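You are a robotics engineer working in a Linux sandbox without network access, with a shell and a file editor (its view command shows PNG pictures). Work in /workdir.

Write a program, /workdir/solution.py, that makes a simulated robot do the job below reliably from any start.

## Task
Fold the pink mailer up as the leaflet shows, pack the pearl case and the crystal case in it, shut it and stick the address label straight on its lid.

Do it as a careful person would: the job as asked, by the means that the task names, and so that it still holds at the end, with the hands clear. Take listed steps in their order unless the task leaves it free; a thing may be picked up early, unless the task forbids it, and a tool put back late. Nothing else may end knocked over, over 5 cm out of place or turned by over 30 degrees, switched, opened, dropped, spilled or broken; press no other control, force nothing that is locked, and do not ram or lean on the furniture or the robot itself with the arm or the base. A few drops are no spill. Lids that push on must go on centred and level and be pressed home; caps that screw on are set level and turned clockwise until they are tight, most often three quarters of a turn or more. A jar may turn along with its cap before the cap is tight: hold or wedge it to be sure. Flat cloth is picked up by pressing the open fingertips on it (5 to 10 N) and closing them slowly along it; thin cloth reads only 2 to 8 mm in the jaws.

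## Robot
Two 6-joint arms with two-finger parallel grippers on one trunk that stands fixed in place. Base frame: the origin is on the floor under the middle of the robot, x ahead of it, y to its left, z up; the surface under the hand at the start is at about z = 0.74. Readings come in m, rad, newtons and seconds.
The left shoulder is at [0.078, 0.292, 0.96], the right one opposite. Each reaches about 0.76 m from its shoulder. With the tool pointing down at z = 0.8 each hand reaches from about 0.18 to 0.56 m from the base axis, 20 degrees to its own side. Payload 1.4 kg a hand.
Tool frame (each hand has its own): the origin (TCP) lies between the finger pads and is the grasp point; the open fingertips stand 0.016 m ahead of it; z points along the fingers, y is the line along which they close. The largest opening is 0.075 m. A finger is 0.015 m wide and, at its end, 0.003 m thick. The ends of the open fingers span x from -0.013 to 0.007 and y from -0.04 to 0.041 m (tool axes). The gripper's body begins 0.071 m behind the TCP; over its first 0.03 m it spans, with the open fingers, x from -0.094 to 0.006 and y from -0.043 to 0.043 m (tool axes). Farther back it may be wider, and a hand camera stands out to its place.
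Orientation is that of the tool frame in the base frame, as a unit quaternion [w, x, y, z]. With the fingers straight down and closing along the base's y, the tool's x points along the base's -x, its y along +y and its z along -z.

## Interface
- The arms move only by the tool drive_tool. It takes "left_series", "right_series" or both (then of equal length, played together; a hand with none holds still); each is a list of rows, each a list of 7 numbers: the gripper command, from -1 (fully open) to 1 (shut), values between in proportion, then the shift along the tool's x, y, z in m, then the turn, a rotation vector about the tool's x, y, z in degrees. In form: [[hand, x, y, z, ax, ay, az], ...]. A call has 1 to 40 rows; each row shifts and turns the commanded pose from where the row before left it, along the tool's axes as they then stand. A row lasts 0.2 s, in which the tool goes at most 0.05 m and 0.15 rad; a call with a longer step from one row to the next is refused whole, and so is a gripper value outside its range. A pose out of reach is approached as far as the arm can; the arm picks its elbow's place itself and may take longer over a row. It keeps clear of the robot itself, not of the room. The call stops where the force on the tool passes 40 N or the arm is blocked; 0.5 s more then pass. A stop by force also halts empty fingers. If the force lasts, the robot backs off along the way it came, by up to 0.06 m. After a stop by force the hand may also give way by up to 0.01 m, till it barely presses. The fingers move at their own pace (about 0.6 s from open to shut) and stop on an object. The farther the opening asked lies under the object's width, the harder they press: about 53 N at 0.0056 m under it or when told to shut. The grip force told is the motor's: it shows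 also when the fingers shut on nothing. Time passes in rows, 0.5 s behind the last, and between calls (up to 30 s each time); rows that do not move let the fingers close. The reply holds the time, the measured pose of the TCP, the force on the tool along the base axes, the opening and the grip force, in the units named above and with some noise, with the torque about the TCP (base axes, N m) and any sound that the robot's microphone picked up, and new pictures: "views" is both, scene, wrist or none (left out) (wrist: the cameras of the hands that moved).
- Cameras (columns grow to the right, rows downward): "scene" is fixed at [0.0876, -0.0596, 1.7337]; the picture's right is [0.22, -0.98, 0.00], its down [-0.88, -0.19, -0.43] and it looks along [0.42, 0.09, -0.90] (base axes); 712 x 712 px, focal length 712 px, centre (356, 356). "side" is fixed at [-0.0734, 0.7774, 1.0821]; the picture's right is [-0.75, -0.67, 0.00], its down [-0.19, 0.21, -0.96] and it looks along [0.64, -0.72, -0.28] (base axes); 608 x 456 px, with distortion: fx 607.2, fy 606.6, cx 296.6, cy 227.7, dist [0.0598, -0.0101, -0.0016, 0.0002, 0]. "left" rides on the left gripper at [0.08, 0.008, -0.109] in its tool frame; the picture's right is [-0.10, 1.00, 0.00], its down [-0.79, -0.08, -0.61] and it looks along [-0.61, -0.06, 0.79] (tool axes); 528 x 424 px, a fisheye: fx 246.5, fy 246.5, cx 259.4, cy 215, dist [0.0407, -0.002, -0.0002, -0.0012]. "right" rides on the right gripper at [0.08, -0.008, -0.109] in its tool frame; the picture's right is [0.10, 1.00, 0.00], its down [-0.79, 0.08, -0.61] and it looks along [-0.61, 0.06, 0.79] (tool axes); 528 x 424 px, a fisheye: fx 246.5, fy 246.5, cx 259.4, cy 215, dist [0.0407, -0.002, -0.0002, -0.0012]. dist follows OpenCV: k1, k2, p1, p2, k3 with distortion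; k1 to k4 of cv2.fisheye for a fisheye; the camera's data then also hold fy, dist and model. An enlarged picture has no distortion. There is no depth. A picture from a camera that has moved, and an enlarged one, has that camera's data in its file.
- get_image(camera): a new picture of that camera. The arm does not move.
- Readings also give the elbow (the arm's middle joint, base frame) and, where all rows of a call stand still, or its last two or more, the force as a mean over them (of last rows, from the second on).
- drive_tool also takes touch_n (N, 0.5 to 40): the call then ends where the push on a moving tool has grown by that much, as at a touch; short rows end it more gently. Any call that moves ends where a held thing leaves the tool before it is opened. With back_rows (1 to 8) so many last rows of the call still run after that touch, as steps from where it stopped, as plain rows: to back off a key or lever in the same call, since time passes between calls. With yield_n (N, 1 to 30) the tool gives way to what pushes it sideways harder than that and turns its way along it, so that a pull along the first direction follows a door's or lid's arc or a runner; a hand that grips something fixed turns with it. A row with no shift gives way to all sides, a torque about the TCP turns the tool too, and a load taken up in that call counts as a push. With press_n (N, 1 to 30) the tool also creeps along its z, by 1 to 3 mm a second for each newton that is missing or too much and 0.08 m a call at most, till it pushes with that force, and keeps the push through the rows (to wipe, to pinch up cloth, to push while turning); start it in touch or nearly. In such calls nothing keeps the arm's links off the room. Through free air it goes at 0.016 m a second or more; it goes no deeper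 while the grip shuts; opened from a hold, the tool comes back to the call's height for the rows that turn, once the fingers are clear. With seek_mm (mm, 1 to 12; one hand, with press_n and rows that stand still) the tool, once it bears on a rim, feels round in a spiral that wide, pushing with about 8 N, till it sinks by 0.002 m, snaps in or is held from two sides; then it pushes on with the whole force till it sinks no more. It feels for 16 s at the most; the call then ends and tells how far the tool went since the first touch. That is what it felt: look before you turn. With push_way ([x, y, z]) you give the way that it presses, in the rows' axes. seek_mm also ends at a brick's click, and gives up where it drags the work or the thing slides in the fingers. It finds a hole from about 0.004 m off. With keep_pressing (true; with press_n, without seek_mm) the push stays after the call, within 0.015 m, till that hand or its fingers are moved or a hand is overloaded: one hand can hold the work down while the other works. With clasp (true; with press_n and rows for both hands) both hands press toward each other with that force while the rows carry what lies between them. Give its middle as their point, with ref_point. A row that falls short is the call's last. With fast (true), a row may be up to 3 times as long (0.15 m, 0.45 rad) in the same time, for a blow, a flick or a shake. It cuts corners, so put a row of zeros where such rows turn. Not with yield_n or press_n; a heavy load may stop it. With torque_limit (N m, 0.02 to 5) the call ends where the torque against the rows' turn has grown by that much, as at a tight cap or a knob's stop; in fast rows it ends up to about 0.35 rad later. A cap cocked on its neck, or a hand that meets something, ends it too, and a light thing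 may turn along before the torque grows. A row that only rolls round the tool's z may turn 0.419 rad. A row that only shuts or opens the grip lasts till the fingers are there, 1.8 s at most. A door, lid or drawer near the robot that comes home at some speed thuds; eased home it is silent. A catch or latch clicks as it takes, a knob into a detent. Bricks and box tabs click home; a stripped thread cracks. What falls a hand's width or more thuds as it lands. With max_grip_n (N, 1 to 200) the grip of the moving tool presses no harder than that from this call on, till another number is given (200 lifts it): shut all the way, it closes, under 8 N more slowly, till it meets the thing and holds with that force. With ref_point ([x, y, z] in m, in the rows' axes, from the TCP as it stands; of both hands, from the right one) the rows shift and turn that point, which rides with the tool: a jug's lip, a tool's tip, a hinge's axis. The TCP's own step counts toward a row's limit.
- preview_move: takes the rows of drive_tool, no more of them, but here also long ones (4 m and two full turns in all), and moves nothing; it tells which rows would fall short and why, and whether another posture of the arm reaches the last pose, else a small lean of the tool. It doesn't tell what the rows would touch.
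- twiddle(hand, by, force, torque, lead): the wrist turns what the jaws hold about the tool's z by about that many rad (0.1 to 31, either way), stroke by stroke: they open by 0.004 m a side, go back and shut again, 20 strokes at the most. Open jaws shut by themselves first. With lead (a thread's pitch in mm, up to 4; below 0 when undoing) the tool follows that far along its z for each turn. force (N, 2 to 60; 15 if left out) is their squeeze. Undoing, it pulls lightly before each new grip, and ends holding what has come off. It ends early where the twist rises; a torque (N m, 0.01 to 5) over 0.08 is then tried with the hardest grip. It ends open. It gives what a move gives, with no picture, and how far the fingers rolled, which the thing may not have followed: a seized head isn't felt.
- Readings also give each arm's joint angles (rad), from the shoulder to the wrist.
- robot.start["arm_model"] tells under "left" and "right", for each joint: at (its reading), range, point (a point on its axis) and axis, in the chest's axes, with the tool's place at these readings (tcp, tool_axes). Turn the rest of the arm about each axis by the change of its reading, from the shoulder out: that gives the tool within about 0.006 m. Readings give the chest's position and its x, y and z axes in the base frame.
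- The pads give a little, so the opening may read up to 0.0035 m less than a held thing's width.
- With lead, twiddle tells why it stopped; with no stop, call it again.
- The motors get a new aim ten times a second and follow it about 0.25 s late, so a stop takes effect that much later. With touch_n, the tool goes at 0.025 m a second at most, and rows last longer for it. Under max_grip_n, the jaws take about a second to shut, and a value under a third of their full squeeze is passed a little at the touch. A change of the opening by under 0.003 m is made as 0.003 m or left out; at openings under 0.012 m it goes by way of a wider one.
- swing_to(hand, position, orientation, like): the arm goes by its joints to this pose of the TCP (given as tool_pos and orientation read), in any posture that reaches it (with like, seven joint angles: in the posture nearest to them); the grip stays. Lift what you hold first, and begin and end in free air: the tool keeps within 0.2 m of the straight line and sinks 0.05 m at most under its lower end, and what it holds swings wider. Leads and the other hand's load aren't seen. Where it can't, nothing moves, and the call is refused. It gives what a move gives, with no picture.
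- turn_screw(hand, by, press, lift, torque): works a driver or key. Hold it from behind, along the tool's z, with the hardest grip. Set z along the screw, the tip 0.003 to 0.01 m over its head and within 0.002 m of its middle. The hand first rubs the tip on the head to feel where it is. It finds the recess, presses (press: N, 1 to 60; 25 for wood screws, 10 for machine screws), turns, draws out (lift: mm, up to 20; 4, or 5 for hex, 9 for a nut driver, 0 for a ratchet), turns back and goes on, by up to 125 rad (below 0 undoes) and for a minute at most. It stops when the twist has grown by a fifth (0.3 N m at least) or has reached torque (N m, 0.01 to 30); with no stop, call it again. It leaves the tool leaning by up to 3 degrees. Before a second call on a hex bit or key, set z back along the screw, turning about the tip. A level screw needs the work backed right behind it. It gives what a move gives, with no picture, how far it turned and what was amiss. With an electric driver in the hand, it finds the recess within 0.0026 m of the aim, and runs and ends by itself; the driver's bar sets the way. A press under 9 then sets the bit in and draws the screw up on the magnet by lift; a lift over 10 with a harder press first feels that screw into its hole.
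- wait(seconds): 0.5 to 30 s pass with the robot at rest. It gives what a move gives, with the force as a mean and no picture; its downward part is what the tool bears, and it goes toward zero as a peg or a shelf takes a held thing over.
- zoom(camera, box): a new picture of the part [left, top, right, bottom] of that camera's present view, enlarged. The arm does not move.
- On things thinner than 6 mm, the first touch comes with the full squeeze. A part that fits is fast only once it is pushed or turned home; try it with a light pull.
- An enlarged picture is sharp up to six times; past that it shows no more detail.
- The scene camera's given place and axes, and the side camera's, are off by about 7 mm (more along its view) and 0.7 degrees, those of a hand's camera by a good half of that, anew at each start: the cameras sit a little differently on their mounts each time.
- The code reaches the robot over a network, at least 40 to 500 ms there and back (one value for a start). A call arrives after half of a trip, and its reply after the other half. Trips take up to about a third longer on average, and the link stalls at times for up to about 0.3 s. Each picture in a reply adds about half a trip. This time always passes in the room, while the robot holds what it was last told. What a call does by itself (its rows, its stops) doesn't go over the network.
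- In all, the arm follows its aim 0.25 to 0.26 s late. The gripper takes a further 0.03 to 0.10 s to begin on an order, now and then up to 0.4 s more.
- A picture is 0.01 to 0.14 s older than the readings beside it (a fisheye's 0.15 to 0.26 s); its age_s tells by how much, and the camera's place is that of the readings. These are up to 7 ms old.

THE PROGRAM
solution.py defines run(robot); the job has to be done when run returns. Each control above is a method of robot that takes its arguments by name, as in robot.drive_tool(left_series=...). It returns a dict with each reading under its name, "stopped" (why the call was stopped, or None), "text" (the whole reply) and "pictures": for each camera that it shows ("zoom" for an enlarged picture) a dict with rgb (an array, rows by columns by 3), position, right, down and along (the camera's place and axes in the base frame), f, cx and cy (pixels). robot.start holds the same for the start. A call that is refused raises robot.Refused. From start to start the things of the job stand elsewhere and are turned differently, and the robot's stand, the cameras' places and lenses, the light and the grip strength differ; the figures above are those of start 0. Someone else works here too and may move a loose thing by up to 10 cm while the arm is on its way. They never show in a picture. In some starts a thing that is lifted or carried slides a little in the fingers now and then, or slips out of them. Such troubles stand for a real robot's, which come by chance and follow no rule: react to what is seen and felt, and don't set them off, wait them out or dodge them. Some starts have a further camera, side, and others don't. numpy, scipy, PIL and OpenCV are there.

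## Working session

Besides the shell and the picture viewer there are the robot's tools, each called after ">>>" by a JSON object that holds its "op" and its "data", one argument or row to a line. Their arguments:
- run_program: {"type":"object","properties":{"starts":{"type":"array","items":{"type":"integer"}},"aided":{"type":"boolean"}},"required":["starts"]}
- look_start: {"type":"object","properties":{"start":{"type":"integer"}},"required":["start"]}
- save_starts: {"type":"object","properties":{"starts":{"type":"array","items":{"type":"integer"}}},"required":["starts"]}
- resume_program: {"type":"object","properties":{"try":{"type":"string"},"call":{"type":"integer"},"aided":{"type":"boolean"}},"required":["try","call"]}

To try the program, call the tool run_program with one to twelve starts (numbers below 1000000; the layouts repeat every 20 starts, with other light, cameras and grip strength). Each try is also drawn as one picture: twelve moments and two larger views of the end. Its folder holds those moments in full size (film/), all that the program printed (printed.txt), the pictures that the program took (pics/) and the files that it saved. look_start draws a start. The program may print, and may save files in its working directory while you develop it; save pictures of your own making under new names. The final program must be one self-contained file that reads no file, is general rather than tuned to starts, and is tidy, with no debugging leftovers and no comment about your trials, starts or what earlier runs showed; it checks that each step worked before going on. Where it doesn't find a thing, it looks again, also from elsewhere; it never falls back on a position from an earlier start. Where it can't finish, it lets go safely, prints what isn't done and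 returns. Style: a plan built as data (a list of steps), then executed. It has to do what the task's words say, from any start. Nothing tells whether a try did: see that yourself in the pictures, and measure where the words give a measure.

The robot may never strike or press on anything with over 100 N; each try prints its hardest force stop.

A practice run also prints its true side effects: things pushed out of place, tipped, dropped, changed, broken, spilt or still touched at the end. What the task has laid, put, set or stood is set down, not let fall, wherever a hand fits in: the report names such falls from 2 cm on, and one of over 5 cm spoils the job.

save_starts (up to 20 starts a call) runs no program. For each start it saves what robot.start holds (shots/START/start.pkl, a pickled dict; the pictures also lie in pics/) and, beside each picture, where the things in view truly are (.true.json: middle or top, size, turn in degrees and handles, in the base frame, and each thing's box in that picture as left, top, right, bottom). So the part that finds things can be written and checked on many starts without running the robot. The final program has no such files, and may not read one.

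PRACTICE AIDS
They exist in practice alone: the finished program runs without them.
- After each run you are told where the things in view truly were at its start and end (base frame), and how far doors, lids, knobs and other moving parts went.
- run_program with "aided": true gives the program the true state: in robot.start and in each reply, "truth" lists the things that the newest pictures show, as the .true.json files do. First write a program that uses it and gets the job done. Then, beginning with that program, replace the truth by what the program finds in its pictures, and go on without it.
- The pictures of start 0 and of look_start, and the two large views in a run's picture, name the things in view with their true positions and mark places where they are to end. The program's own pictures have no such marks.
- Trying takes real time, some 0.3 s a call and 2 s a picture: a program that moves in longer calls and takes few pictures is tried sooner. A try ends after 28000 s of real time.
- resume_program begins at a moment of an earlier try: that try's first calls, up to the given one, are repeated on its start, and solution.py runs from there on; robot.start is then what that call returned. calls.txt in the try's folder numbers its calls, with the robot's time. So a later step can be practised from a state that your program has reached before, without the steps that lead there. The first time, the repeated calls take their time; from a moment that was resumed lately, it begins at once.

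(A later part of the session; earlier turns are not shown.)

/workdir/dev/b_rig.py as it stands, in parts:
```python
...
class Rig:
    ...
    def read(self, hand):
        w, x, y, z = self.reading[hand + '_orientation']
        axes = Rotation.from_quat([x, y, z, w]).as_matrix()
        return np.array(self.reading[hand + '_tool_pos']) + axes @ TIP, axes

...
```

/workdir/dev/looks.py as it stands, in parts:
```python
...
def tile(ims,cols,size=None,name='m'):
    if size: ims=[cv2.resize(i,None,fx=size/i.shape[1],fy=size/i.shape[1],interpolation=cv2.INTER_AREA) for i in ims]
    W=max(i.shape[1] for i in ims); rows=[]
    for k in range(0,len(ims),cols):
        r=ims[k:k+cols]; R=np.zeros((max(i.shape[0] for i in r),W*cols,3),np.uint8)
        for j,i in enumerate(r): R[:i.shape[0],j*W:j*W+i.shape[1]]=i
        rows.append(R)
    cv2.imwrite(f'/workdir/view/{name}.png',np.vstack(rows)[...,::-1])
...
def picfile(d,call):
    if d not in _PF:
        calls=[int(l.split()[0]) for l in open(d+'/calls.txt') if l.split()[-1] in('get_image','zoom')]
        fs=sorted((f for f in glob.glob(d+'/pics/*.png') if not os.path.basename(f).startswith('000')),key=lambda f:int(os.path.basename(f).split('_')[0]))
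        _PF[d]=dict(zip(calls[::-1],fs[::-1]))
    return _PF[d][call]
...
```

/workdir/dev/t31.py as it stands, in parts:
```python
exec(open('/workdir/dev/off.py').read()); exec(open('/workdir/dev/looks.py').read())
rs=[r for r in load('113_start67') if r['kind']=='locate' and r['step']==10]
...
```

```bash
cd /workdir/runs; tail -45 130_start112/calls.txt | cut -c1-150; echo; tail -150 130_start119/calls.txt | awk '{printf "%s:%s:%s ",$1,$2,$NF}'; ls 130_start119/pics | tail -70 | tr '\n' ' '; cd /workdir/dev; grep -n "^def shut" -A52 m_moves.py
```

```text
154 278.6 s drive_tool
155 279.8 s drive_tool
156 281.0 s drive_tool
157 282.2 s drive_tool
158 284.1 s drive_tool
159 291.7 s drive_tool
160 295.1 s drive_tool
161 300.7 s wait
162 302.1 s drive_tool
163 303.6 s drive_tool
164 306.1 s drive_tool
165 306.1 s get_image
166 306.2 s get_image
167 306.3 s zoom
168 306.4 s zoom
169 316.8 s drive_tool
170 321.3 s drive_tool
171 323.3 s drive_tool
172 327.2 s drive_tool
173 330.0 s drive_tool
174 335.4 s drive_tool
175 336.2 s swing_to
176 338.6 s drive_tool
177 340.4 s drive_tool
178 342.0 s drive_tool
179 343.8 s drive_tool
180 345.6 s drive_tool
181 347.2 s drive_tool
182 348.8 s drive_tool
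183 350.3 s drive_tool
184 351.9 s drive_tool
185 353.5 s drive_tool
186 355.1 s drive_tool
187 356.7 s drive_tool
188 358.3 s drive_tool
189 359.9 s drive_tool
190 361.5 s drive_tool
191 363.1 s drive_tool
192 364.6 s drive_tool
193 366.2 s drive_tool
194 367.8 s drive_tool
195 369.4 s drive_tool
196 371.0 s drive_tool
197 372.6 s drive_tool
198 374.2 s drive_tool

502:989.2:drive_tool 503:993.3:drive_tool 504:995.6:drive_tool 505:1003.3:wait 506:1006.5:drive_tool 507:1010.9:drive_tool 508:1013.4:drive_tool 509:1018.1:drive_tool 510:1018.3:get_image 511:1018.5:get_image 512:1018.7:zoom 513:1019.0:zoom 514:1025.0:drive_tool 515:1025.2:get_image 516:1026.9:drive_tool 517:1028.2:drive_tool 518:1029.4:drive_tool 519:1030.7:drive_tool 520:1033.8:drive_tool 521:1038.6:drive_tool 522:1038.8:get_image 523:1040.1:drive_tool 524:1044.2:drive_tool 525:1046.5:drive_tool 526:1054.2:wait 527:1057.4:drive_tool 528:1062.0:drive_tool 529:1064.5:drive_tool 530:1069.0:drive_tool 531:1069.2:get_image 532:1069.4:get_image 533:1069.6:zoom 534:1069.8:zoom 535:1074.1:drive_tool 536:1074.2:get_image 537:1075.6:drive_tool 538:1076.9:drive_tool 539:1078.1:drive_tool 540:1079.4:drive_tool 541:1081.8:drive_tool 542:1086.2:drive_tool 543:1086.4:get_image 544:1088.3:drive_tool 545:1089.6:drive_tool 546:1090.8:drive_tool 547:1093.1:drive_tool 548:1097.5:drive_tool 549:1105.2:wait 550:1108.8:drive_tool 551:1114.2:drive_tool 552:1116.3:drive_tool 553:1119.0:drive_tool 554:1119.2:get_image 555:1119.4:get_image 556:1119.6:zoom 557:1119.8:zoom 558:1124.5:drive_tool 559:1124.6:get_image 560:1126.0:drive_tool 561:1127.2:drive_tool 562:1128.5:drive_tool 563:1129.8:drive_tool 564:1132.2:drive_tool 565:1136.6:drive_tool 566:1136.7:get_image 567:1139.1:drive_tool 568:1143.2:drive_tool 569:1145.2:drive_tool 570:1148.3:drive_tool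 571:1150.3:drive_tool 572:1151.8:drive_tool 573:1153.4:drive_tool 574:1155.5:drive_tool 575:1158.1:drive_tool 576:1160.2:drive_tool 577:1161.4:drive_tool 578:1162.7:drive_tool 579:1165.1:drive_tool 580:1170.3:drive_tool 581:1172.3:drive_tool 582:1175.0:drive_tool 583:1175.2:get_image 584:1175.4:get_image 585:1175.6:zoom 586:1175.8:zoom 587:1178.4:get_image 588:1178.6:get_image 589:1178.8:zoom 590:1179.1:zoom 591:1189.1:drive_tool 592:1189.2:get_image 593:1192.2:drive_tool 594:1196.3:drive_tool 595:1196.4:get_image 596:1196.7:get_image 597:1196.9:zoom 598:1197.1:zoom 599:1207.4:drive_tool 600:1207.5:get_image 601:1210.5:drive_tool 602:1214.4:drive_tool 603:1214.5:get_image 604:1214.8:get_image 605:1215.0:zoom 606:1215.2:zoom 607:1225.8:drive_tool 608:1226.0:get_image 609:1229.0:drive_tool 610:1232.7:drive_tool 611:1232.8:get_image 612:1233.0:get_image 613:1233.2:zoom 614:1233.5:zoom 615:1239.8:drive_tool 616:1244.5:drive_tool 617:1244.6:get_image 618:1247.4:drive_tool 619:1250.9:drive_tool 620:1251.1:get_image 621:1251.3:get_image 622:1251.5:zoom 623:1251.7:zoom 624:1261.5:drive_tool 625:1261.6:get_image 626:1264.6:drive_tool 627:1268.5:drive_tool 628:1268.6:get_image 629:1269.1:get_image 630:1269.3:zoom 631:1269.5:zoom 632:1282.1:get_image 633:1282.3:get_image 634:1282.5:zoom 635:1282.7:zoom 636:1288.7:get_image 637:1288.9:get_image 638:1289.1:zoom 639:1289.4:zoom 640:1295.5:get_image 641:1295.7:get_image 642:1295.9:zoom 643:1296.1:zoom 644:1302.3:get_image 645:1302.5:get_image 646:1302.7:zoom 647:1302.9:zoom 648:1309.1:get_image 649:1309.4:get_image 650:1309.6:zoom 651:1309.8:zoom 660_left.json 660_left.png 663_left.json 663_left.png 664_right.json 664_right.png 665_zoom.json 665_zoom.png 666_zoom.json 666_zoom.png 669_left.json 669_left.png 672_left.json 672_left.png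 673_right.json 673_right.png 674_zoom.json 674_zoom.png 675_zoom.json 675_zoom.png 678_left.json 678_left.png 681_left.json 681_left.png 682_right.json 682_right.png 683_zoom.json 683_zoom.png 684_zoom.json 684_zoom.png 685_left.json 685_left.png 686_right.json 686_right.png 687_zoom.json 687_zoom.png 688_zoom.json 688_zoom.png 689_left.json 689_left.png 690_right.json 690_right.png 691_zoom.json 691_zoom.png 692_zoom.json 692_zoom.png 693_left.json 693_left.png 694_right.json 694_right.png 695_zoom.json 695_zoom.png 696_zoom.json 696_zoom.png 697_left.json 697_left.png 698_right.json 698_right.png 699_zoom.json 699_zoom.png 700_zoom.json 700_zoom.png 701_left.json 701_left.png 702_right.json 702_right.png 703_zoom.json 703_zoom.png 704_zoom.json 704_zoom.png 395:def shut(job):
396-    """Bring the lid down with the far fingertip while the near one curls the tuck flap in behind the front wall."""
397-    def on(panel, along, lid, tuck=0):
398-        return on_panel(panel, (25, PANELS[panel][1][1] + along, 0), {'back': 91, 'lid': lid, 'tuck': tuck})
399-
400-    def spanning(lid, along, near, force=NONE, rows=1):
401-        far = on('lid', along, lid)
402-        span = far - near
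403-        load = 110 * np.radians(0.5 * lid + 10) * (lid > 0) / along * turn(X, lid) @ -Y
404-        axes = turn(X, np.degrees(np.arctan2(span[2], span[1]))) @ pointing(90, 10, -90)
405-        return aim((far + near) / 2 + UP, axes, min(np.linalg.norm(span), 75), rows=rows)._replace(
406-            push=push(load, span / 2000) + push(force, -span / 2000))
407-
408-    def both(lid, tuck, along, out):
409-        return spanning(lid, along, on('tuck', out, lid, tuck), 87 * np.radians(max(tuck - 62, 0)) / out * turn(X, lid + tuck) @ -Y)
410-
411-    def one(lid, along, lean=0, gap=75, rows=1):
412-        return spanning(lid, along, on('lid', along, lid) - gap * (turn(X, lean) @ Y), rows=rows)
413-
414-    def slowly(*aims, step=0.004):
415-        return go('right', *aims, step=step, rest=2)
416-
417-    begin, end = one(np.clip(job.angles['lid'], -15, 0) - 21, 88), one(90, 80)
418-    yield from pin_ridge()
419-    yield approach('right', begin._replace(tip=begin.tip + (0.11, 0, 0.035)))
420-    yield slowly(begin._replace(tip=begin.tip + 0.035 * UP), begin, step=0.03)
421-    yield slowly(*[one(a, np.interp(a, [-15, 45], [80, 72]), np.interp(a, [0, 45], [0, -18])) for a in range(-15, 46, 5)], step=0.01)
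422-    yield slowly(one(45, 72, -18, 54, 3), both(45, 62, 70, 35), step=0.006)
423-    yield slowly(*[both(*stage) for stage in np.linspace((45, 62, 70, 35), (47, 120, 67, 33), 11)[1:]], step=0.006)
424-    yield slowly(both(60, 117, 67, 31))
425-    yield slowly(both(66, 115, 67, 30))
426-    yield slowly(both(75, 112, 67, 28))
427-    yield slowly(one(76, 68, 25, 36), one(76, 68, 8, 36))
428-    yield slowly(one(77, 70, 5, 50), one(78, 76, 3, 72))
429-    yield slowly(one(85, 80), end)
430-    for force in (3, 6):
431-        yield slowly(end._replace(push=push(-force * UP, 0.0375 * Y)))
432-    yield leave('right', end._replace(push=FREE), Aim(end.tip + 0.07 * UP), step=0.01)
433-    yield from unpin_ridge()
```

View /workdir/runs/130_start119/film.png

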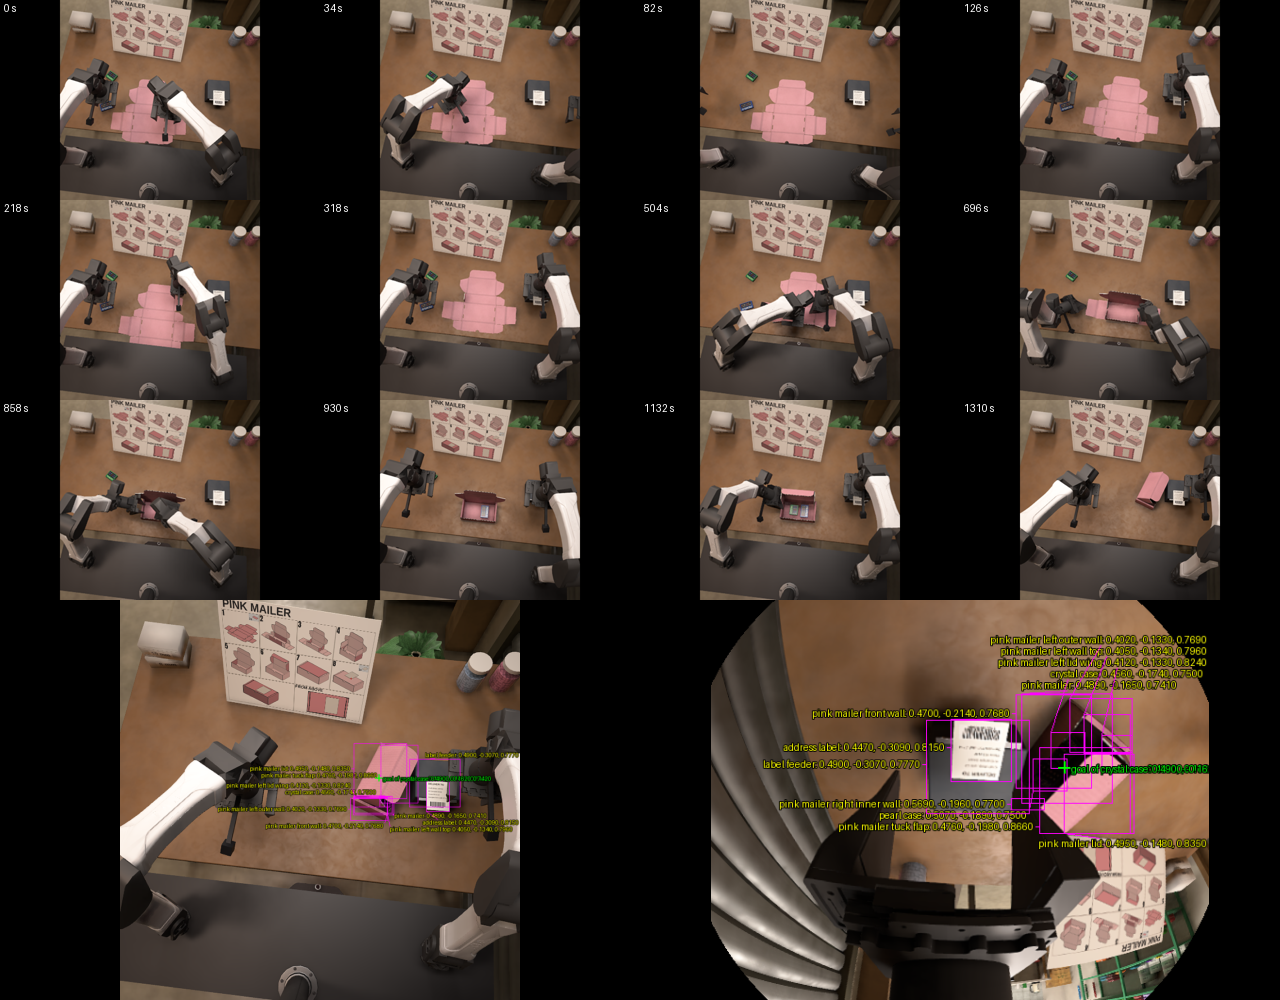

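```bash
cd /workdir/dev; cat > pv <<'E'
#!/usr/bin/env python3
"""pv RUN call ... : tile the pictures of those calls"""
import sys,glob,os,cv2,numpy as np
exec(open('/workdir/dev/looks.py').read())
d=glob.glob('/workdir/runs/'+sys.argv[1]+'*')[0]; ims=[]
for c in sys.argv[2:]:
    im=cv2.imread(picfile(d,int(c)))[...,::-1].copy(); cv2.putText(im,c,(5,30),0,1,(255,255,0),2); ims.append(im)
tile(ims,4,400)
E
chmod +x pv; ./pv 130_start119 556 559 566 583 585 586 592 597 600 605 613 622; sed -n 335,394p m_moves.py
```

```text
# ---------------------------------------------------------------- folding the lid and shutting it

def fold_wing(job, hand, tight=23):
    side, helper = SIDE[hand], OTHER[hand]
    axes = pointing(-side * 90, 38, side * 90)

    def lid(gap, back, rows=1):
        return aim(np.array([-side * 45, 53.4, 128]) - back * axes[:, 2], axes, gap, rows=rows)

    def at(*how, **more):
        return round_corner(hand, np.array([side * 82.4, 53.4, 122]), -Y, *how, **more)

    yield approach(helper, lid(36, 105))
    yield go(helper, lid(36, 0), rest=1, settle=True)
    yield go(helper, lid(0, 0), rest=2, max_grip_n=30)
    yield approach(hand, at(0, 10, rise=50))
    yield go(hand, at(0, 10), rest=1)
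    yield go(hand, *[at(a, 0, np.interp(a, [0, 110, 135], [0.3, 1.5, 0])) for a in range(0, 136, 9)], rest=1)
    yield go(hand, aim((side * 40, 54.2, 122), at(0).axes, tight, Y, rows=4), rest=2)
    yield hold()
    yield leave(hand, *[at(a, 1, rows=2) for a in (135, 120, 105, 92, 82)], at(78, 6), at(78, 6, rise=45))
    yield leave(helper, lid(30, 0, 3), lid(30, 105))


def on_ridge(height, force=0, rows=1):
    """An aim for the left hand's upper fingertip on the locked left wall, where it pins the tray."""
    return aim((-88.5 - 0.7 * max(height - 5, 0), 0, 57 + height), turn(Y, -35) @ pointing(0), 12, X, -force * UP, rows)


def pin_ridge():
    yield approach('left', on_ridge(43))
    yield go('left', on_ridge(5), rest=1, settle=True)
    yield go('left', on_ridge(-3.5, rows=3), on_ridge(-2, 5, 2), on_ridge(0, 18), rest=1)
    yield bearing('left')


def unpin_ridge():
    yield leave('left', on_ridge(0), on_ridge(63))


def fold_tuck(job):
    """Pinch the tuck flap down to its crease and turn it while the lid leans back."""
    def at(lid, tuck, gap, along=9, aside=0, rows=1):
        point = on_panel('tuck', (25 + aside, 207.3 + along, PIVOT), {'back': 89.4, 'lid': lid, 'tuck': tuck})
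        return aim(point, turn(X, lid + tuck) @ pointing(90, 20, -90), gap, rows=rows)

    lid, tuck = job.angles['lid'], job.angles['tuck']
    yield from pin_ridge()
    yield approach('right', at(lid, tuck, 36, 20, 95))
    yield go('right', at(lid, tuck, 36, 20), at(lid, tuck, 36), rest=1, settle=True)
    yield go('right', at(lid, tuck, 0), rest=2, max_grip_n=40)
    yield go('right', *[at(*stage) for stage in np.linspace((lid, tuck, 0, 9), (-30, 106, 0, 5), 18)], rest=1)
    yield hold()
    yield leave('right', *[at(*stage) for stage in np.linspace((-30, 106, 0, 5), (-9, 58, 0, 5), 6)],
                at(-9, 58, 24, 5, rows=3), at(-9, 58, 24, 40, 20), at(-9, 58, 24, 45, 100))
    yield from unpin_ridge()

Traceback (most recent call last):
  File "/workdir/dev/./pv", line 4, in <module>
    exec(open('/workdir/dev/looks.py').read())
    ~~~~^^^^^^^^^^^^^^^^^^^^^^^^^^^^^^^^^^^^^^
  File "<string>", line 27, in <module>
NameError: name 'OF_CARD' is not defined
```

View /workdir/view/m.png

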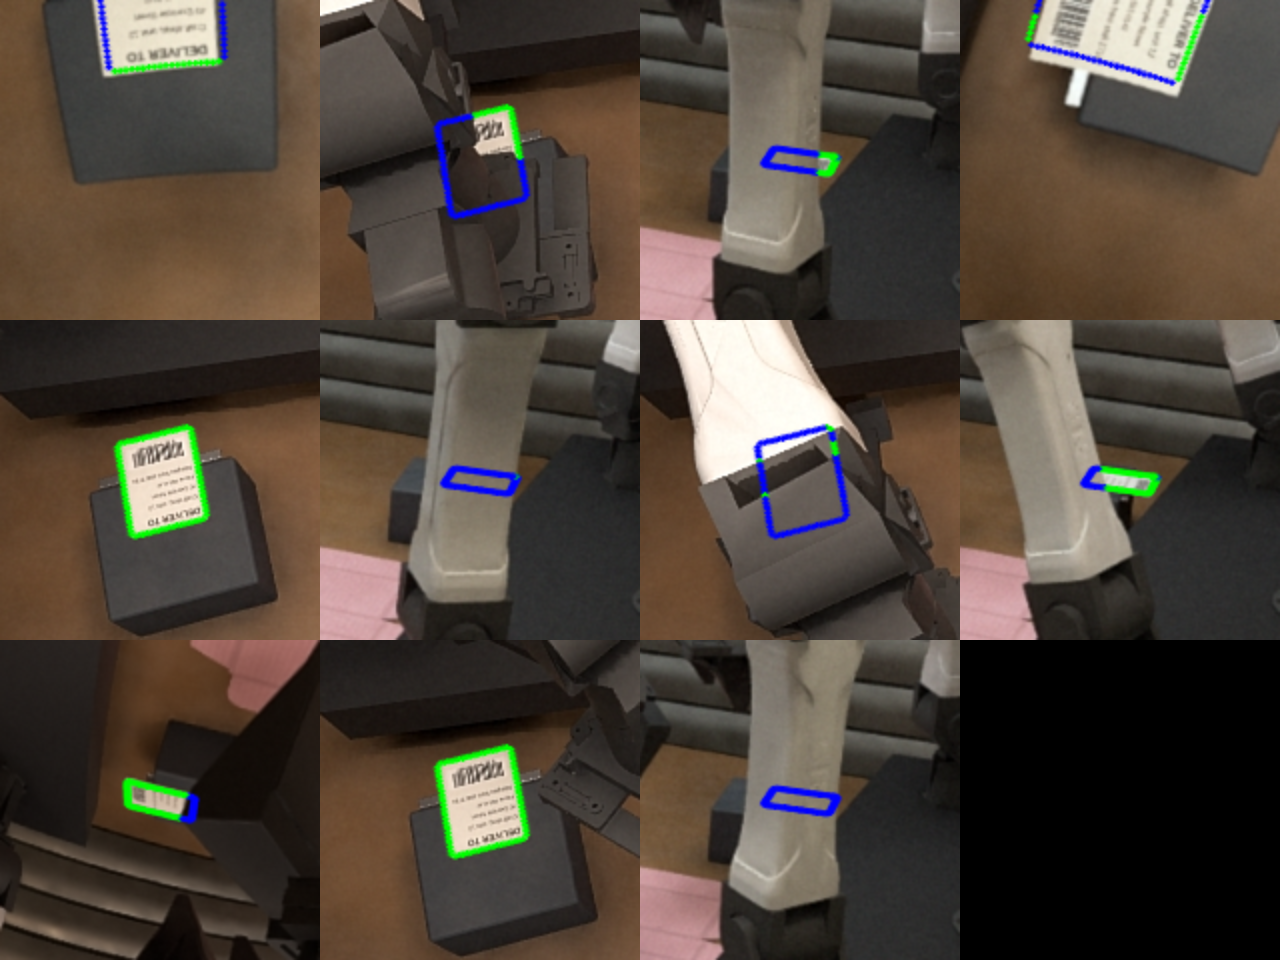

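```bash
cd /workdir/dev; sed -i 's/^exec(open/OF_CARD=0; exec(open/' pv; ./pv 130_start119 556 559 566 583 585 586 592 597 600 605 613 622
```

```text
(no output)
```

View /workdir/view/m.png

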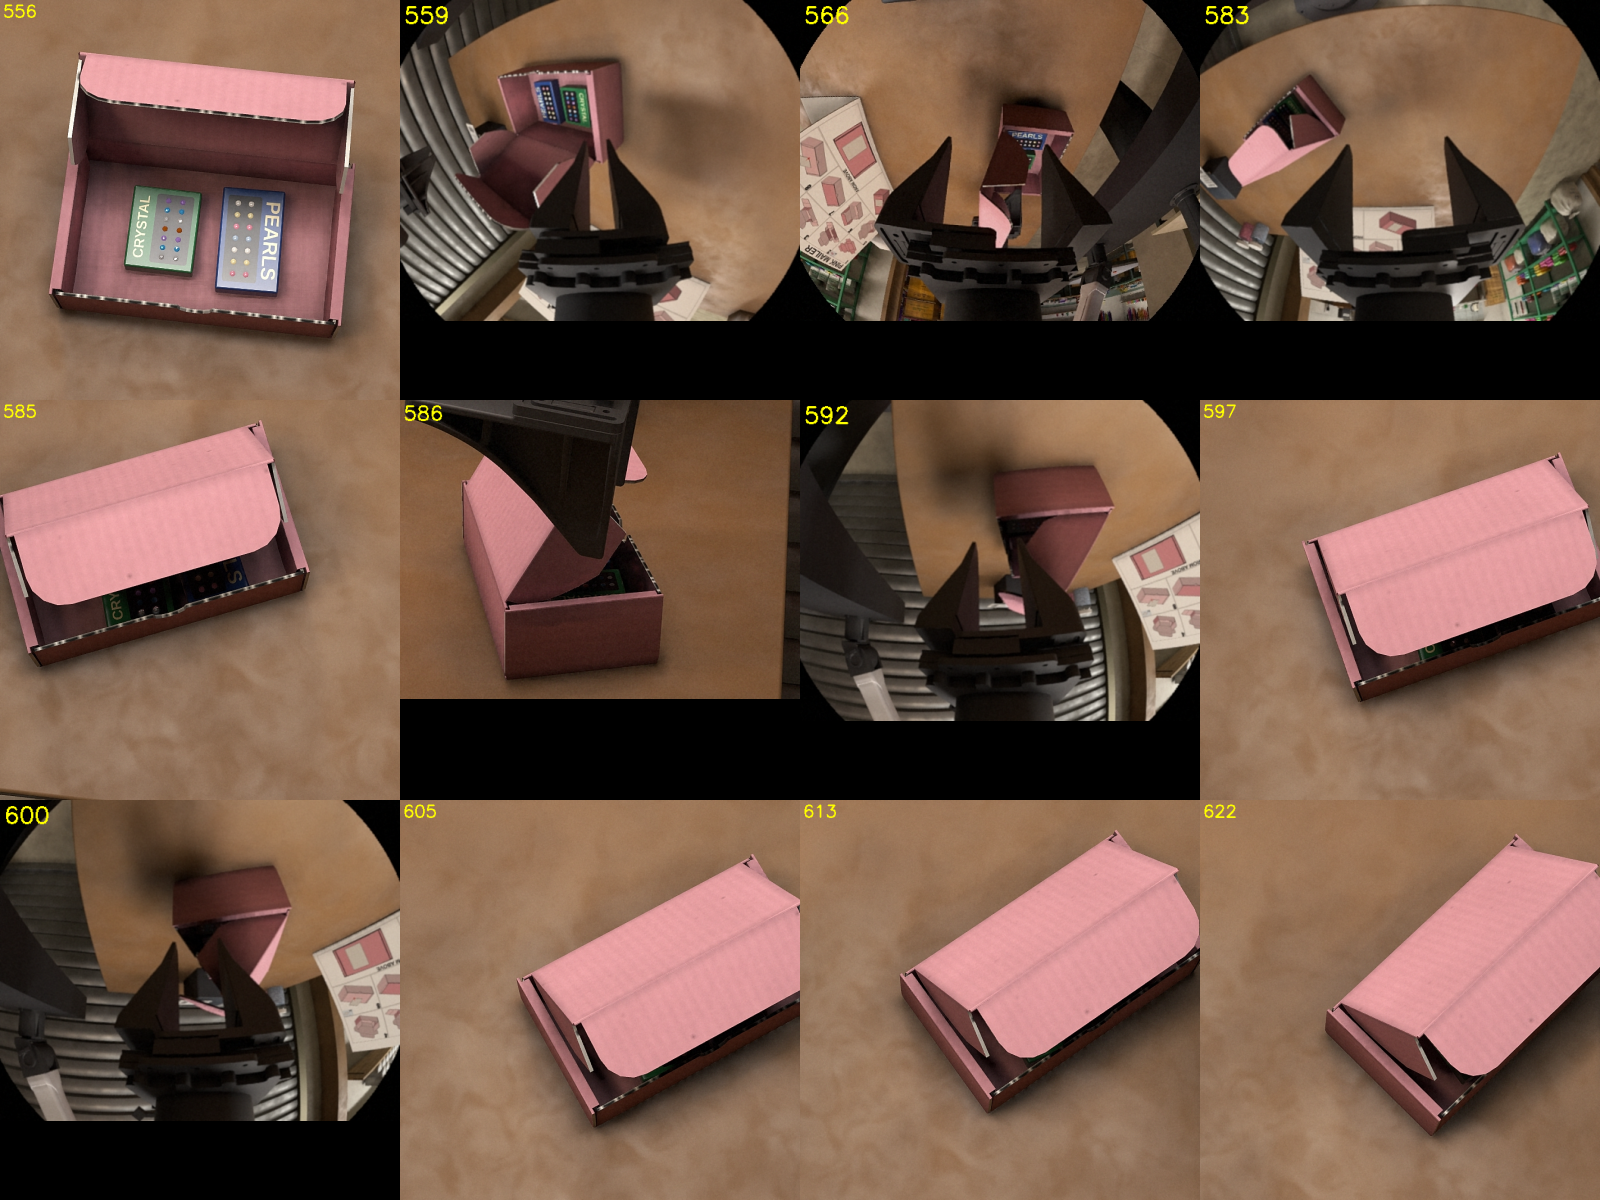

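```bash
cd /workdir/dev; ./bld -s 21; sed -n 20,88p b_rig.py; sed -n 134,176p b_rig.py; grep -n "^def take_front" -B12 -A22 m_moves.py
```

```text
built 133791
    """Moves the fingertips through true poses, keeps track of the commands and takes the pictures."""

    def __init__(self, robot):
        self.robot = robot
        self.reading, self.clicks = {}, 0
        self.note(robot.start)
        chest = np.array([0.0, 0.0, robot.start['chest position'][2]])
        self.arms = {h: Arm(robot.start['arm_model'][h], chest) for h in HANDS}
        self.lenses = {name: View(picture) for name, picture in robot.start['pictures'].items()}
        self.fixed = {}     # a fixed camera's true place, and the turn that its given axes are off by
        self.aim, self.command, self.trim, self.adrift = {}, {}, {}, set()
        self.barred = {h: [] for h in HANDS}    # aims that the arms could not get to
        for h, arm in self.arms.items():
            view, (tip, axes) = self.lenses[h], self.read(h)
            arm.stated = arm.mount = (axes.T @ (view.position - tip), axes.T @ view.axes)
            self.restart(h, self.gap(h))

    def note(self, reply):
        self.reading.update({k: v for k, v in reply.items() if k != 'pictures'})
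        self.clicks += sum(line.count('click') for line in reply.get('text', '').splitlines() if line.startswith('heard'))
        return reply

    def call(self, control, **arguments):
        try:
            return self.note(getattr(self.robot, control)(**arguments))
        except self.robot.Refused as refusal:
            for hand in HANDS:
                self.restart(hand, self.aim[hand].gap)
            raise Trouble(f'{control} was refused: {refusal}') from None

    def restart(self, hand, gap):
        """Take the hand's present pose as its aim, as the robot does after a stop."""
        self.command[hand], self.trim[hand] = self.read(hand), np.zeros(6)
        self.aim[hand] = Aim(*self.where(hand), gap, FREE)
        self.adrift.add(hand)

    def read(self, hand):
        w, x, y, z = self.reading[hand + '_orientation']
        axes = Rotation.from_quat([x, y, z, w]).as_matrix()
        return np.array(self.reading[hand + '_tool_pos']) + axes @ TIP, axes

    def posture(self, hand):
        return self.arms[hand].posture(*self.read(hand))

    def where(self, hand):
        return self.arms[hand].pose_at(self.posture(hand))

    def gap(self, hand):
        return self.reading[hand + '_finger_gap']

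    def force(self, hand):
        return np.array(self.reading[hand + '_ft_force'])

    def sweep(self, frames, step, swing):
        """One aim a row for each hand that the frames name."""
        now = {h: self.aim[h] for h in HANDS if any(h in frame for frame in frames)}
        tracks = {h: [] for h in now}
        for frame in frames:
            goals = {h: completed(frame.get(h, Aim()), now[h]) for h in now}
            legs = {h: (goal.tip - now[h].tip, rotvec(goal.axes @ now[h].axes.T), goal.push - now[h].push)
                    for h, goal in goals.items()}
            needs = [np.linalg.norm(part) / most - 1e-6 for leg in legs.values() for part, most in zip(leg, (step, swing, 6))]
            count = int(np.ceil(max(needs + [goal.rows for goal in goals.values()])))
            for h, (shift, spin, rise) in legs.items():
                tracks[h] += [Aim(now[h].tip + shift * t, rot(spin * t) @ now[h].axes, goals[h].gap, now[h].push + rise * t)
                              for t in np.arange(1, count + 1) / count]
            now = goals
        return tracks

    def travel(self, ways, **options):
        """Swing hands through free air along their lists of aims."""
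        self.trim.update({h: np.zeros(6) for h in ways})
        stop = self.play(ways, step=0.04, swing=0.12, **options)
        if stop:
            raise Trouble(f'a hand was held up on its way: {stop}')
        for h in ways:      # an overloaded hand gives way without a word
            if h in self.adrift or np.linalg.norm(self.where(h)[0] - self.aim[h].tip) > 0.012:
                self.anchor(h)

    def direct(self, hand, goal):
        """The aims that lead to a goal with all joints turning evenly."""
        return [Aim(*pose, goal.gap, FREE) for pose in zip(*self.arms[hand].arc(self.aim[hand][:2], goal[:2]))]

    def anchor(self, hand):
        """Give the hand its present command anew as an absolute pose, since a stop leaves it unknown."""
        tip, axes = self.command[hand]
        x, y, z, w = Rotation.from_matrix(axes).as_quat().tolist()
        self.call('swing_to', hand=hand, position=(tip - axes @ TIP).tolist(), orientation=[w, x, y, z],
                  like=list(self.reading[hand + '_joint angles']))
        self.adrift.discard(hand)

    def rows(self, hand, track):
        arm, rows = self.arms[hand], []
        for aim in track:
            posture = arm.read_at(aim.tip, aim.axes)
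            tip, axes = arm.pose(posture + self.trim[hand] + arm.give(posture, aim.push, SERVO + FLEX))
            old_tip, old_axes = self.command[hand]
            shift = old_axes.T @ (tip - axes @ TIP - old_tip + old_axes @ TIP)
            grip = np.clip(1 - 2 * aim.gap / OPENING, -1, 1)
            rows.append([float(v) for v in (grip, *shift, *np.degrees(rotvec(old_axes.T @ axes)))])
            self.command[hand], self.aim[hand] = (tip, axes), aim
        return rows

    def camera(self, name):
        """A camera's true place, its true axes and the axes that the robot gives for it."""
        if name in HANDS:
            arm, (tip, axes) = self.arms[name], self.where(name)
            return tip + axes @ arm.mount[0], axes @ arm.mount[1], self.read(name)[1] @ arm.stated[1]
        lens = self.lenses[name]
        position, error = self.fixed.get(name, (lens.position, np.eye(3)))
        return position, error @ lens.axes, lens.axes

153-    yield go(hand, *[at(a, 2) for a in np.linspace(last, rest - 5, 7)], at(rest - 5, 8), at(rest - 5, 10, 0, 55), rest=1)
154-    yield leave(helper, pin(1.6), pin(90))
155-    yield leave(hand)
156-
157-
158-def front_grip(hand, gap, height=0, force=0, rows=1):
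159-    """An aim on the raised front wall, near this hand's end of it."""
160-    side = SIDE[hand]
161-    point = on_panel('front', (side * 42, -76.6 - height, PIVOT), {'front': 90})
162-    return aim(point, pointing(side * 90, 32, -side * 90), gap, force=-force * UP, rows=rows)
163-
164-
165:def take_front(hand):
166-    yield approach(hand, front_grip(hand, 32, 55))
167-    yield go(hand, front_grip(hand, 32), rest=1)
168-    yield go(hand, front_grip(hand, 0), rest=2, max_grip_n=30)
169-    yield go(hand, front_grip(hand, 0, force=4))
170-
171-
172-def steady_front(job):
173-    """Have the left hand hold the front wall, for the lid's weight tips the blank while the back wall is half up."""
174-    if job.kept != 'left':
175-        yield from take_front('left')
176-        yield keep('left')
177-        yield look()
178-
179-
180-def release_front(hand):
181-    yield leave(hand, Aim(push=FREE), Aim(gap=0.024, rows=3), front_grip(hand, 24, 70))
182-
183-
184-def round_corner(hand, corner, inward, angle, off=0, force=0, rise=0, rows=1):
185-    """An aim that leads a flap round its upright crease at `corner` with one finger, the other one behind its wall."""
186-    side, c, s = SIDE[hand], np.cos(np.radians(angle)), np.sin(np.radians(angle))
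187-    normal = -side * s * X + c * inward
```

>>> {"op": "run_program", "data": {
  "starts": [112,119],
  "aided": true
}}

```text
start 112: the program ran to its end; ended at 1399 s after 696 calls; force stops 0; side effects: none; picture: runs/131_start112/film.png
truly, at the start (base frame, m): pink mailer middle [0.276, -0.058, 0.741], turned -56.0 degrees; pearl case middle [0.292, 0.278, 0.748], turned 12.0 degrees; pink mailer inside top [0.279, -0.055, 0.742], turned -56.0 degrees; crystal case middle [0.473, 0.263, 0.748], turned -92.0 degrees; address label middle [0.37, -0.357, 0.815], turned -61.0 degrees; pink mailer left lid wing middle [0.349, 0.116, 0.741], turned to 0.0 degrees (shut 90.0, open 0.0); pink mailer left back ear middle [0.277, 0.079, 0.741], turned to 0.0 degrees (shut 90.0, open 0.0); pink mailer left outer wall middle [0.208, 0.041, 0.741], turned to -0.0 degrees (shut 90.0, open 0.0); pink mailer lid middle [0.406, 0.031, 0.741], turned to -0.0 degrees (shut 90.0, open 0.0); pink mailer left wall top middle [0.191, 0.066, 0.741], turned to 0.0 degrees (shut 90.0, open 0.0); pink mailer back wall middle [0.341, -0.013, 0.741], turned to -0.0 degrees (shut 90.0, open 0.0); pink mailer left inner wall middle [0.175, 0.091, 0.741], turned to 0.0 degrees (shut 90.0, open 0.0); pink mailer tuck flap middle [0.468, 0.073, 0.741], turned to -0.0 degrees (shut 90.0, open 0.0); pink mailer right outer wall middle [0.343, -0.156, 0.741], turned to -0.0 degrees (shut 90.0, open 0.0); pink mailer right front ear middle [0.274, -0.194, 0.741], turned to -0.0 degrees (shut 90.0, open 0.0); pink mailer right wall top middle [0.36, -0.181, 0.741], turned to 0.0 degrees (shut 90.0, open 0.0)
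truly, at the end (base frame, m): pink mailer middle [0.361, -0.001, 0.741], turned -90.0 degrees; pearl case middle [0.365, -0.033, 0.75], turned -177.0 degrees; pink mailer inside top [0.365, -0.001, 0.742], turned -90.0 degrees; address label middle [0.37, -0.357, 0.815], turned -61.0 degrees; label feeder middle [0.408, -0.336, 0.777], turned -61.0 degrees; pink mailer right wall top middle [0.361, -0.09, 0.796], turned to 83.2 degrees (shut 90.0, open 0.0); pink mailer left wall top middle [0.36, 0.089, 0.796], turned to 90.5 degrees (shut 90.0, open 0.0); pink mailer right outer wall middle [0.361, -0.093, 0.769], turned to 89.5 degrees (shut 90.0, open 0.0); pink mailer right back ear middle [0.39, -0.09, 0.766], turned to 89.5 degrees (shut 90.0, open 0.0); pink mailer left front ear middle [0.331, 0.089, 0.767], turned to 89.5 degrees (shut 90.0, open 0.0); pink mailer left outer wall middle [0.36, 0.092, 0.769], turned to 89.5 degrees (shut 90.0, open 0.0); pink mailer right lid wing middle [0.361, -0.083, 0.774], turned to 88.9 degrees (shut 90.0, open 0.0); pink mailer right inner wall middle [0.361, -0.087, 0.77], turned to 96.0 degrees (shut 90.0, open 0.0); pink mailer left lid wing middle [0.36, 0.081, 0.774], turned to 90.7 degrees (shut 90.0, open 0.0); pink mailer left inner wall middle [0.361, 0.085, 0.769], turned to 88.8 degrees (shut 90.0, open 0.0); pink mailer right front ear middle [0.331, -0.09, 0.767], turned to 89.4 degrees (shut 90.0, open 0.0)
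truly, parts that move: pink mailer left lid wing turns from 90 (shut) to 0 (open) degrees: 0 at the start, 0 to 153.3 on the way, 90.7 at the end; pink mailer left back ear turns from 90 (shut) to 0 (open) degrees: 0 at the start, 0 to 157.6 on the way, 90 at the end; pink mailer left outer wall turns from 90 (shut) to 0 (open) degrees: -0 at the start, -0.2 to 90.6 on the way, 89.5 at the end; pink mailer lid turns from 90 (shut) to 0 (open) degrees: -0 at the start, -22.2 to 91.1 on the way, 91.1 at the end; pink mailer left wall top turns from 90 (shut) to 0 (open) degrees: 0 at the start, -0.4 to 91.7 on the way, 90.5 at the end; pink mailer back wall turns from 90 (shut) to 0 (open) degrees: -0 at the start, -1.2 to 91.4 on the way, 91.2 at the end; pink mailer left inner wall turns from 90 (shut) to 0 (open) degrees: 0 at the start, 0 to 140.1 on the way, 88.8 at the end; pink mailer tuck flap turns from 90 (shut) to 0 (open) degrees: -0 at the start, -0 to 113.8 on the way, 88.5 at the end

start 119: the program ran to its end; ended at 1206 s after 623 calls; force stops 0; side effects: none; picture: runs/131_start119/film.png
truly, at the start (base frame, m): pink mailer middle [0.282, 0.052, 0.741], turned -88.0 degrees; pearl case middle [0.351, 0.299, 0.748], turned 116.0 degrees; pink mailer inside top [0.286, 0.052, 0.742], turned -88.0 degrees; crystal case middle [0.533, 0.303, 0.748], turned 60.0 degrees; address label middle [0.447, -0.309, 0.815], turned -88.0 degrees; pink mailer right outer wall middle [0.286, -0.068, 0.741], turned to -0.0 degrees (shut 90.0, open 0.0); pink mailer left inner wall middle [0.275, 0.231, 0.741], turned to 0.0 degrees (shut 90.0, open 0.0); pink mailer left wall top middle [0.277, 0.201, 0.741], turned to 0.0 degrees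 (shut 90.0, open 0.0); pink mailer right wall top middle [0.287, -0.098, 0.741], turned to 0.0 degrees (shut 90.0, open 0.0); pink mailer right front ear middle [0.208, -0.063, 0.741], turned to -0.0 degrees (shut 90.0, open 0.0); pink mailer left outer wall middle [0.278, 0.171, 0.741], turned to -0.0 degrees (shut 90.0, open 0.0); pink mailer left back ear middle [0.356, 0.166, 0.741], turned to 0.0 degrees (shut 90.0, open 0.0); pink mailer right inner wall middle [0.288, -0.128, 0.741], turned to 0.0 degrees (shut 90.0, open 0.0); pink mailer right back ear middle [0.364, -0.058, 0.741], turned to 0.0 degrees (shut 90.0, open 0.0); pink mailer front wall middle [0.203, 0.049, 0.741], turned to -0.0 degrees (shut 90.0, open 0.0); pink mailer back wall middle [0.361, 0.054, 0.741], turned to -0.0 degrees (shut 90.0, open 0.0)
truly, at the end (base frame, m): pink mailer middle [0.356, -0.015, 0.741], turned -92.0 degrees; pearl case middle [0.358, -0.045, 0.75], turned 178.0 degrees; pink mailer inside top [0.36, -0.015, 0.742], turned -92.0 degrees; crystal case middle [0.36, 0.014, 0.75], turned -2.0 degrees; address label middle [0.447, -0.309, 0.815], turned -88.0 degrees; label feeder middle [0.49, -0.307, 0.777], turned -88.0 degrees; pink mailer left wall top middle [0.359, 0.074, 0.796], turned to 93.8 degrees (shut 90.0, open 0.0); pink mailer right wall top middle [0.353, -0.105, 0.796], turned to 83.4 degrees (shut 90.0, open 0.0); pink mailer left outer wall middle [0.359, 0.077, 0.769], turned to 89.5 degrees (shut 90.0, open 0.0); pink mailer right back ear middle [0.382, -0.106, 0.766], turned to 89.5 degrees (shut 90.0, open 0.0); pink mailer right outer wall middle [0.353, -0.108, 0.769], turned to 89.5 degrees (shut 90.0, open 0.0); pink mailer left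 lid wing middle [0.359, 0.067, 0.774], turned to 90.9 degrees (shut 90.0, open 0.0); pink mailer left inner wall middle [0.359, 0.071, 0.769], turned to 85.4 degrees (shut 90.0, open 0.0); pink mailer right lid wing middle [0.353, -0.097, 0.774], turned to 91.1 degrees (shut 90.0, open 0.0); pink mailer right inner wall middle [0.353, -0.101, 0.77], turned to 95.8 degrees (shut 90.0, open 0.0); pink mailer right front ear middle [0.323, -0.104, 0.767], turned to 89.4 degrees (shut 90.0, open 0.0)
truly, parts that move: pink mailer right outer wall turns from 90 (shut) to 0 (open) degrees: -0 at the start, -0.3 to 90.5 on the way, 89.5 at the end; pink mailer left inner wall turns from 90 (shut) to 0 (open) degrees: 0 at the start, 0 to 140.6 on the way, 85.4 at the end; pink mailer left wall top turns from 90 (shut) to 0 (open) degrees: 0 at the start, 0 to 95 on the way, 93.8 at the end; pink mailer right wall top turns from 90 (shut) to 0 (open) degrees: 0 at the start, -2 to 85.3 on the way, 83.4 at the end; pink mailer right front ear turns from 90 (shut) to 0 (open) degrees: -0 at the start, -22.2 to 162 on the way, 89.4 at the end; pink mailer left outer wall turns from 90 (shut) to 0 (open) degrees: -0 at the start, -0.2 to 90.5 on the way, 89.5 at the end; pink mailer left back ear turns from 90 (shut) to 0 (open) degrees: 0 at the start, 0 to 154.7 on the way, 90.1 at the end; pink mailer right inner wall turns from 90 (shut) to 0 (open) degrees: 0 at the start, -0.1 to 136.7 on the way, 95.8 at the end
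```

```bash
cd /workdir/runs; sed -n '/=== step 20/,$p' 131_start119/log.txt | cut -c1-190; grep -n "TROUBLE" 131_start*/log.txt | cut -c1-150; sed -n '/=== step 6/,/=== step 8/p' 131_start112/log.txt | cut -c1-150 | grep -v "  \. "; cd ../dev; ./pv 130_start112 165 166 167 168
```

```text
[594] === step 20 shut the lid cpu 81 mb 424
[596]   gL -0.2,-0.5,0.0 q0.75
[600]     . l L -94,0,59 e -1,0,0 F -0.2,-0.8,-0.3 g12  | box -1,3,1 -0 t0 
[601]     . l L -95,-1,47 e -2,-1,-7 F -0.7,1.2,20.8 g13  | box -1,3,1 -0 t0 
[603]   gR 1.5,-1.1,0.0 q0.66
[604]     . r L -95,-1,47 e -2,-1,-7 F -1.3,0.4,20.7 g13 | R 24,63,129 e -1,-2,1 F 0.5,-0.3,-0.4 g75  | box -1,3,1 -0 t0 
[605]     . r L -95,-1,47 e -2,-1,-7 F -0.5,0.1,20.0 g13 | R 25,-33,117 e 0,2,-1 F 1.3,-1.0,1.6 g75  | box -1,3,1 -0 t0 b=91 l=44
[606]     . r L -95,-1,47 e -1,-1,-7 F -2.2,-0.4,20.9 g13 | R 25,-28,110 e 0,-2,-0 F -0.5,1.2,1.2 g57  | box -1,3,1 -0 t0 l=46
[607]     . r L -95,-1,47 e -1,-1,-7 F -0.7,0.8,20.4 g13 | R 27,-19,95 e 2,-4,-2 F -0.0,-2.9,2.5 g34  | box -1,3,1 -0 t0 l=54 tk=110
[608]     . r L -95,-1,47 e -1,-1,-7 F -1.4,0.7,20.7 g13 | R 27,-25,79 e 2,-2,-2 F 0.4,-2.0,2.3 g34  | box -1,3,1 -0 t0 l=65
[609]     . r L -95,-1,47 e -1,-1,-7 F -0.2,0.8,20.7 g13 | R 27,-27,73 e 2,-2,-1 F -0.3,-2.5,2.3 g34  | box -1,3,1 -0 t0 l=69
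[610]     . r L -95,-1,47 e -1,-1,-7 F -0.1,1.0,21.0 g13 | R 27,-28,62 e 2,0,-0 F 0.2,-2.6,4.0 g35  | box -1,3,1 -0 t0 l=77
[611]     . r L -95,-1,47 e -1,-1,-7 F -1.7,0.8,20.6 g13 | R 26,-33,69 e 1,-1,-1 F -0.4,-0.5,1.4 g37  | box -1,3,1 -0 t0 tk=99
[612]     . r L -95,-1,47 e -1,-1,-7 F -1.0,0.8,20.5 g13 | R 26,-56,67 e 1,3,-2 F 0.2,2.2,0.6 g72  | box -1,3,1 -0 t0 
[613]     . r L -95,-1,47 e -1,-1,-7 F 0.3,-0.1,20.3 g13 | R 25,-63,55 e 0,4,-0 F -0.9,0.3,1.5 g75  | box -1,3,1 -0 t0 l=89 tk=90
[614]     . r L -95,-1,47 e -1,-1,-7 F -0.6,0.9,19.9 g13 | R 25,-64,54 e 0,2,-1 F -0.2,0.3,3.7 g75  | box -1,3,1 -0 t0 
[615]     . r L -95,-1,47 e -1,-1,-7 F -0.4,1.0,20.4 g13 | R 26,-65,52 e 1,1,-3 F -0.7,2.2,5.8 g75  | box -1,3,1 -0 t0 l=91 tk=88
[616]     . r L -95,-1,47 e -1,-1,-7 F -0.6,0.6,20.5 g13 | R 28,-65,125 e 3,1,-0 F 0.5,-0.2,-0.7 g75  | box -1,3,1 -0 t0 
[618]     . l L -135,1,117 e -1,1,0 F 0.0,-0.2,-0.5 g12  | box -1,3,1 -0 t0 
[623]   look 353,-16,-92 d-0,-0,-0 e-3,-1,0.1 q0.69 l=92 lw=96/91 li=90/85 rt=91/83 ri=89/96
[623] END OK
131_start119/log.txt:223:[458]   TROUBLE a hand was held up on its way: stopped in row 11 (left hand): the held thing left the tool; the commanded pos
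[152] === step 6 lift the right back ear cpu 26 mb 428
[154]   gR -0.6,0.0,0.0 q0.87
[167]   look 290,-9,-71 d0,-1,0 e-1,-1,0.1 q0.91 rbe=20
[167] === step 7 fold the right back ear cpu 27 mb 428
[167]   room [  0.29   -0.009 -70.881] -> [   0.3     0.02 -102.  ] rating 14
[167]   drag mailer 9 of 9 [('left', array([0.37, 0.11, 0.74]), array([-1.,  0.,  0.])), ('right', array([ 0.35, -0.13,  0.74]), array([-0.5,  0.9,  0
[178]   look 303,18,-104 d3,-2,-2 e-1,-2,0.6 q0.89 
[180]   gR -1.1,-0.2,0.0 q0.81
[182]   gL -1.0,-1.0,0.0 q0.96
[194]   look 303,18,-104 d-0,-0,0 e-1,-2,0.6 q0.91 rbe=92
[194] === step 8 lift the front wall cpu 35 mb 428
```

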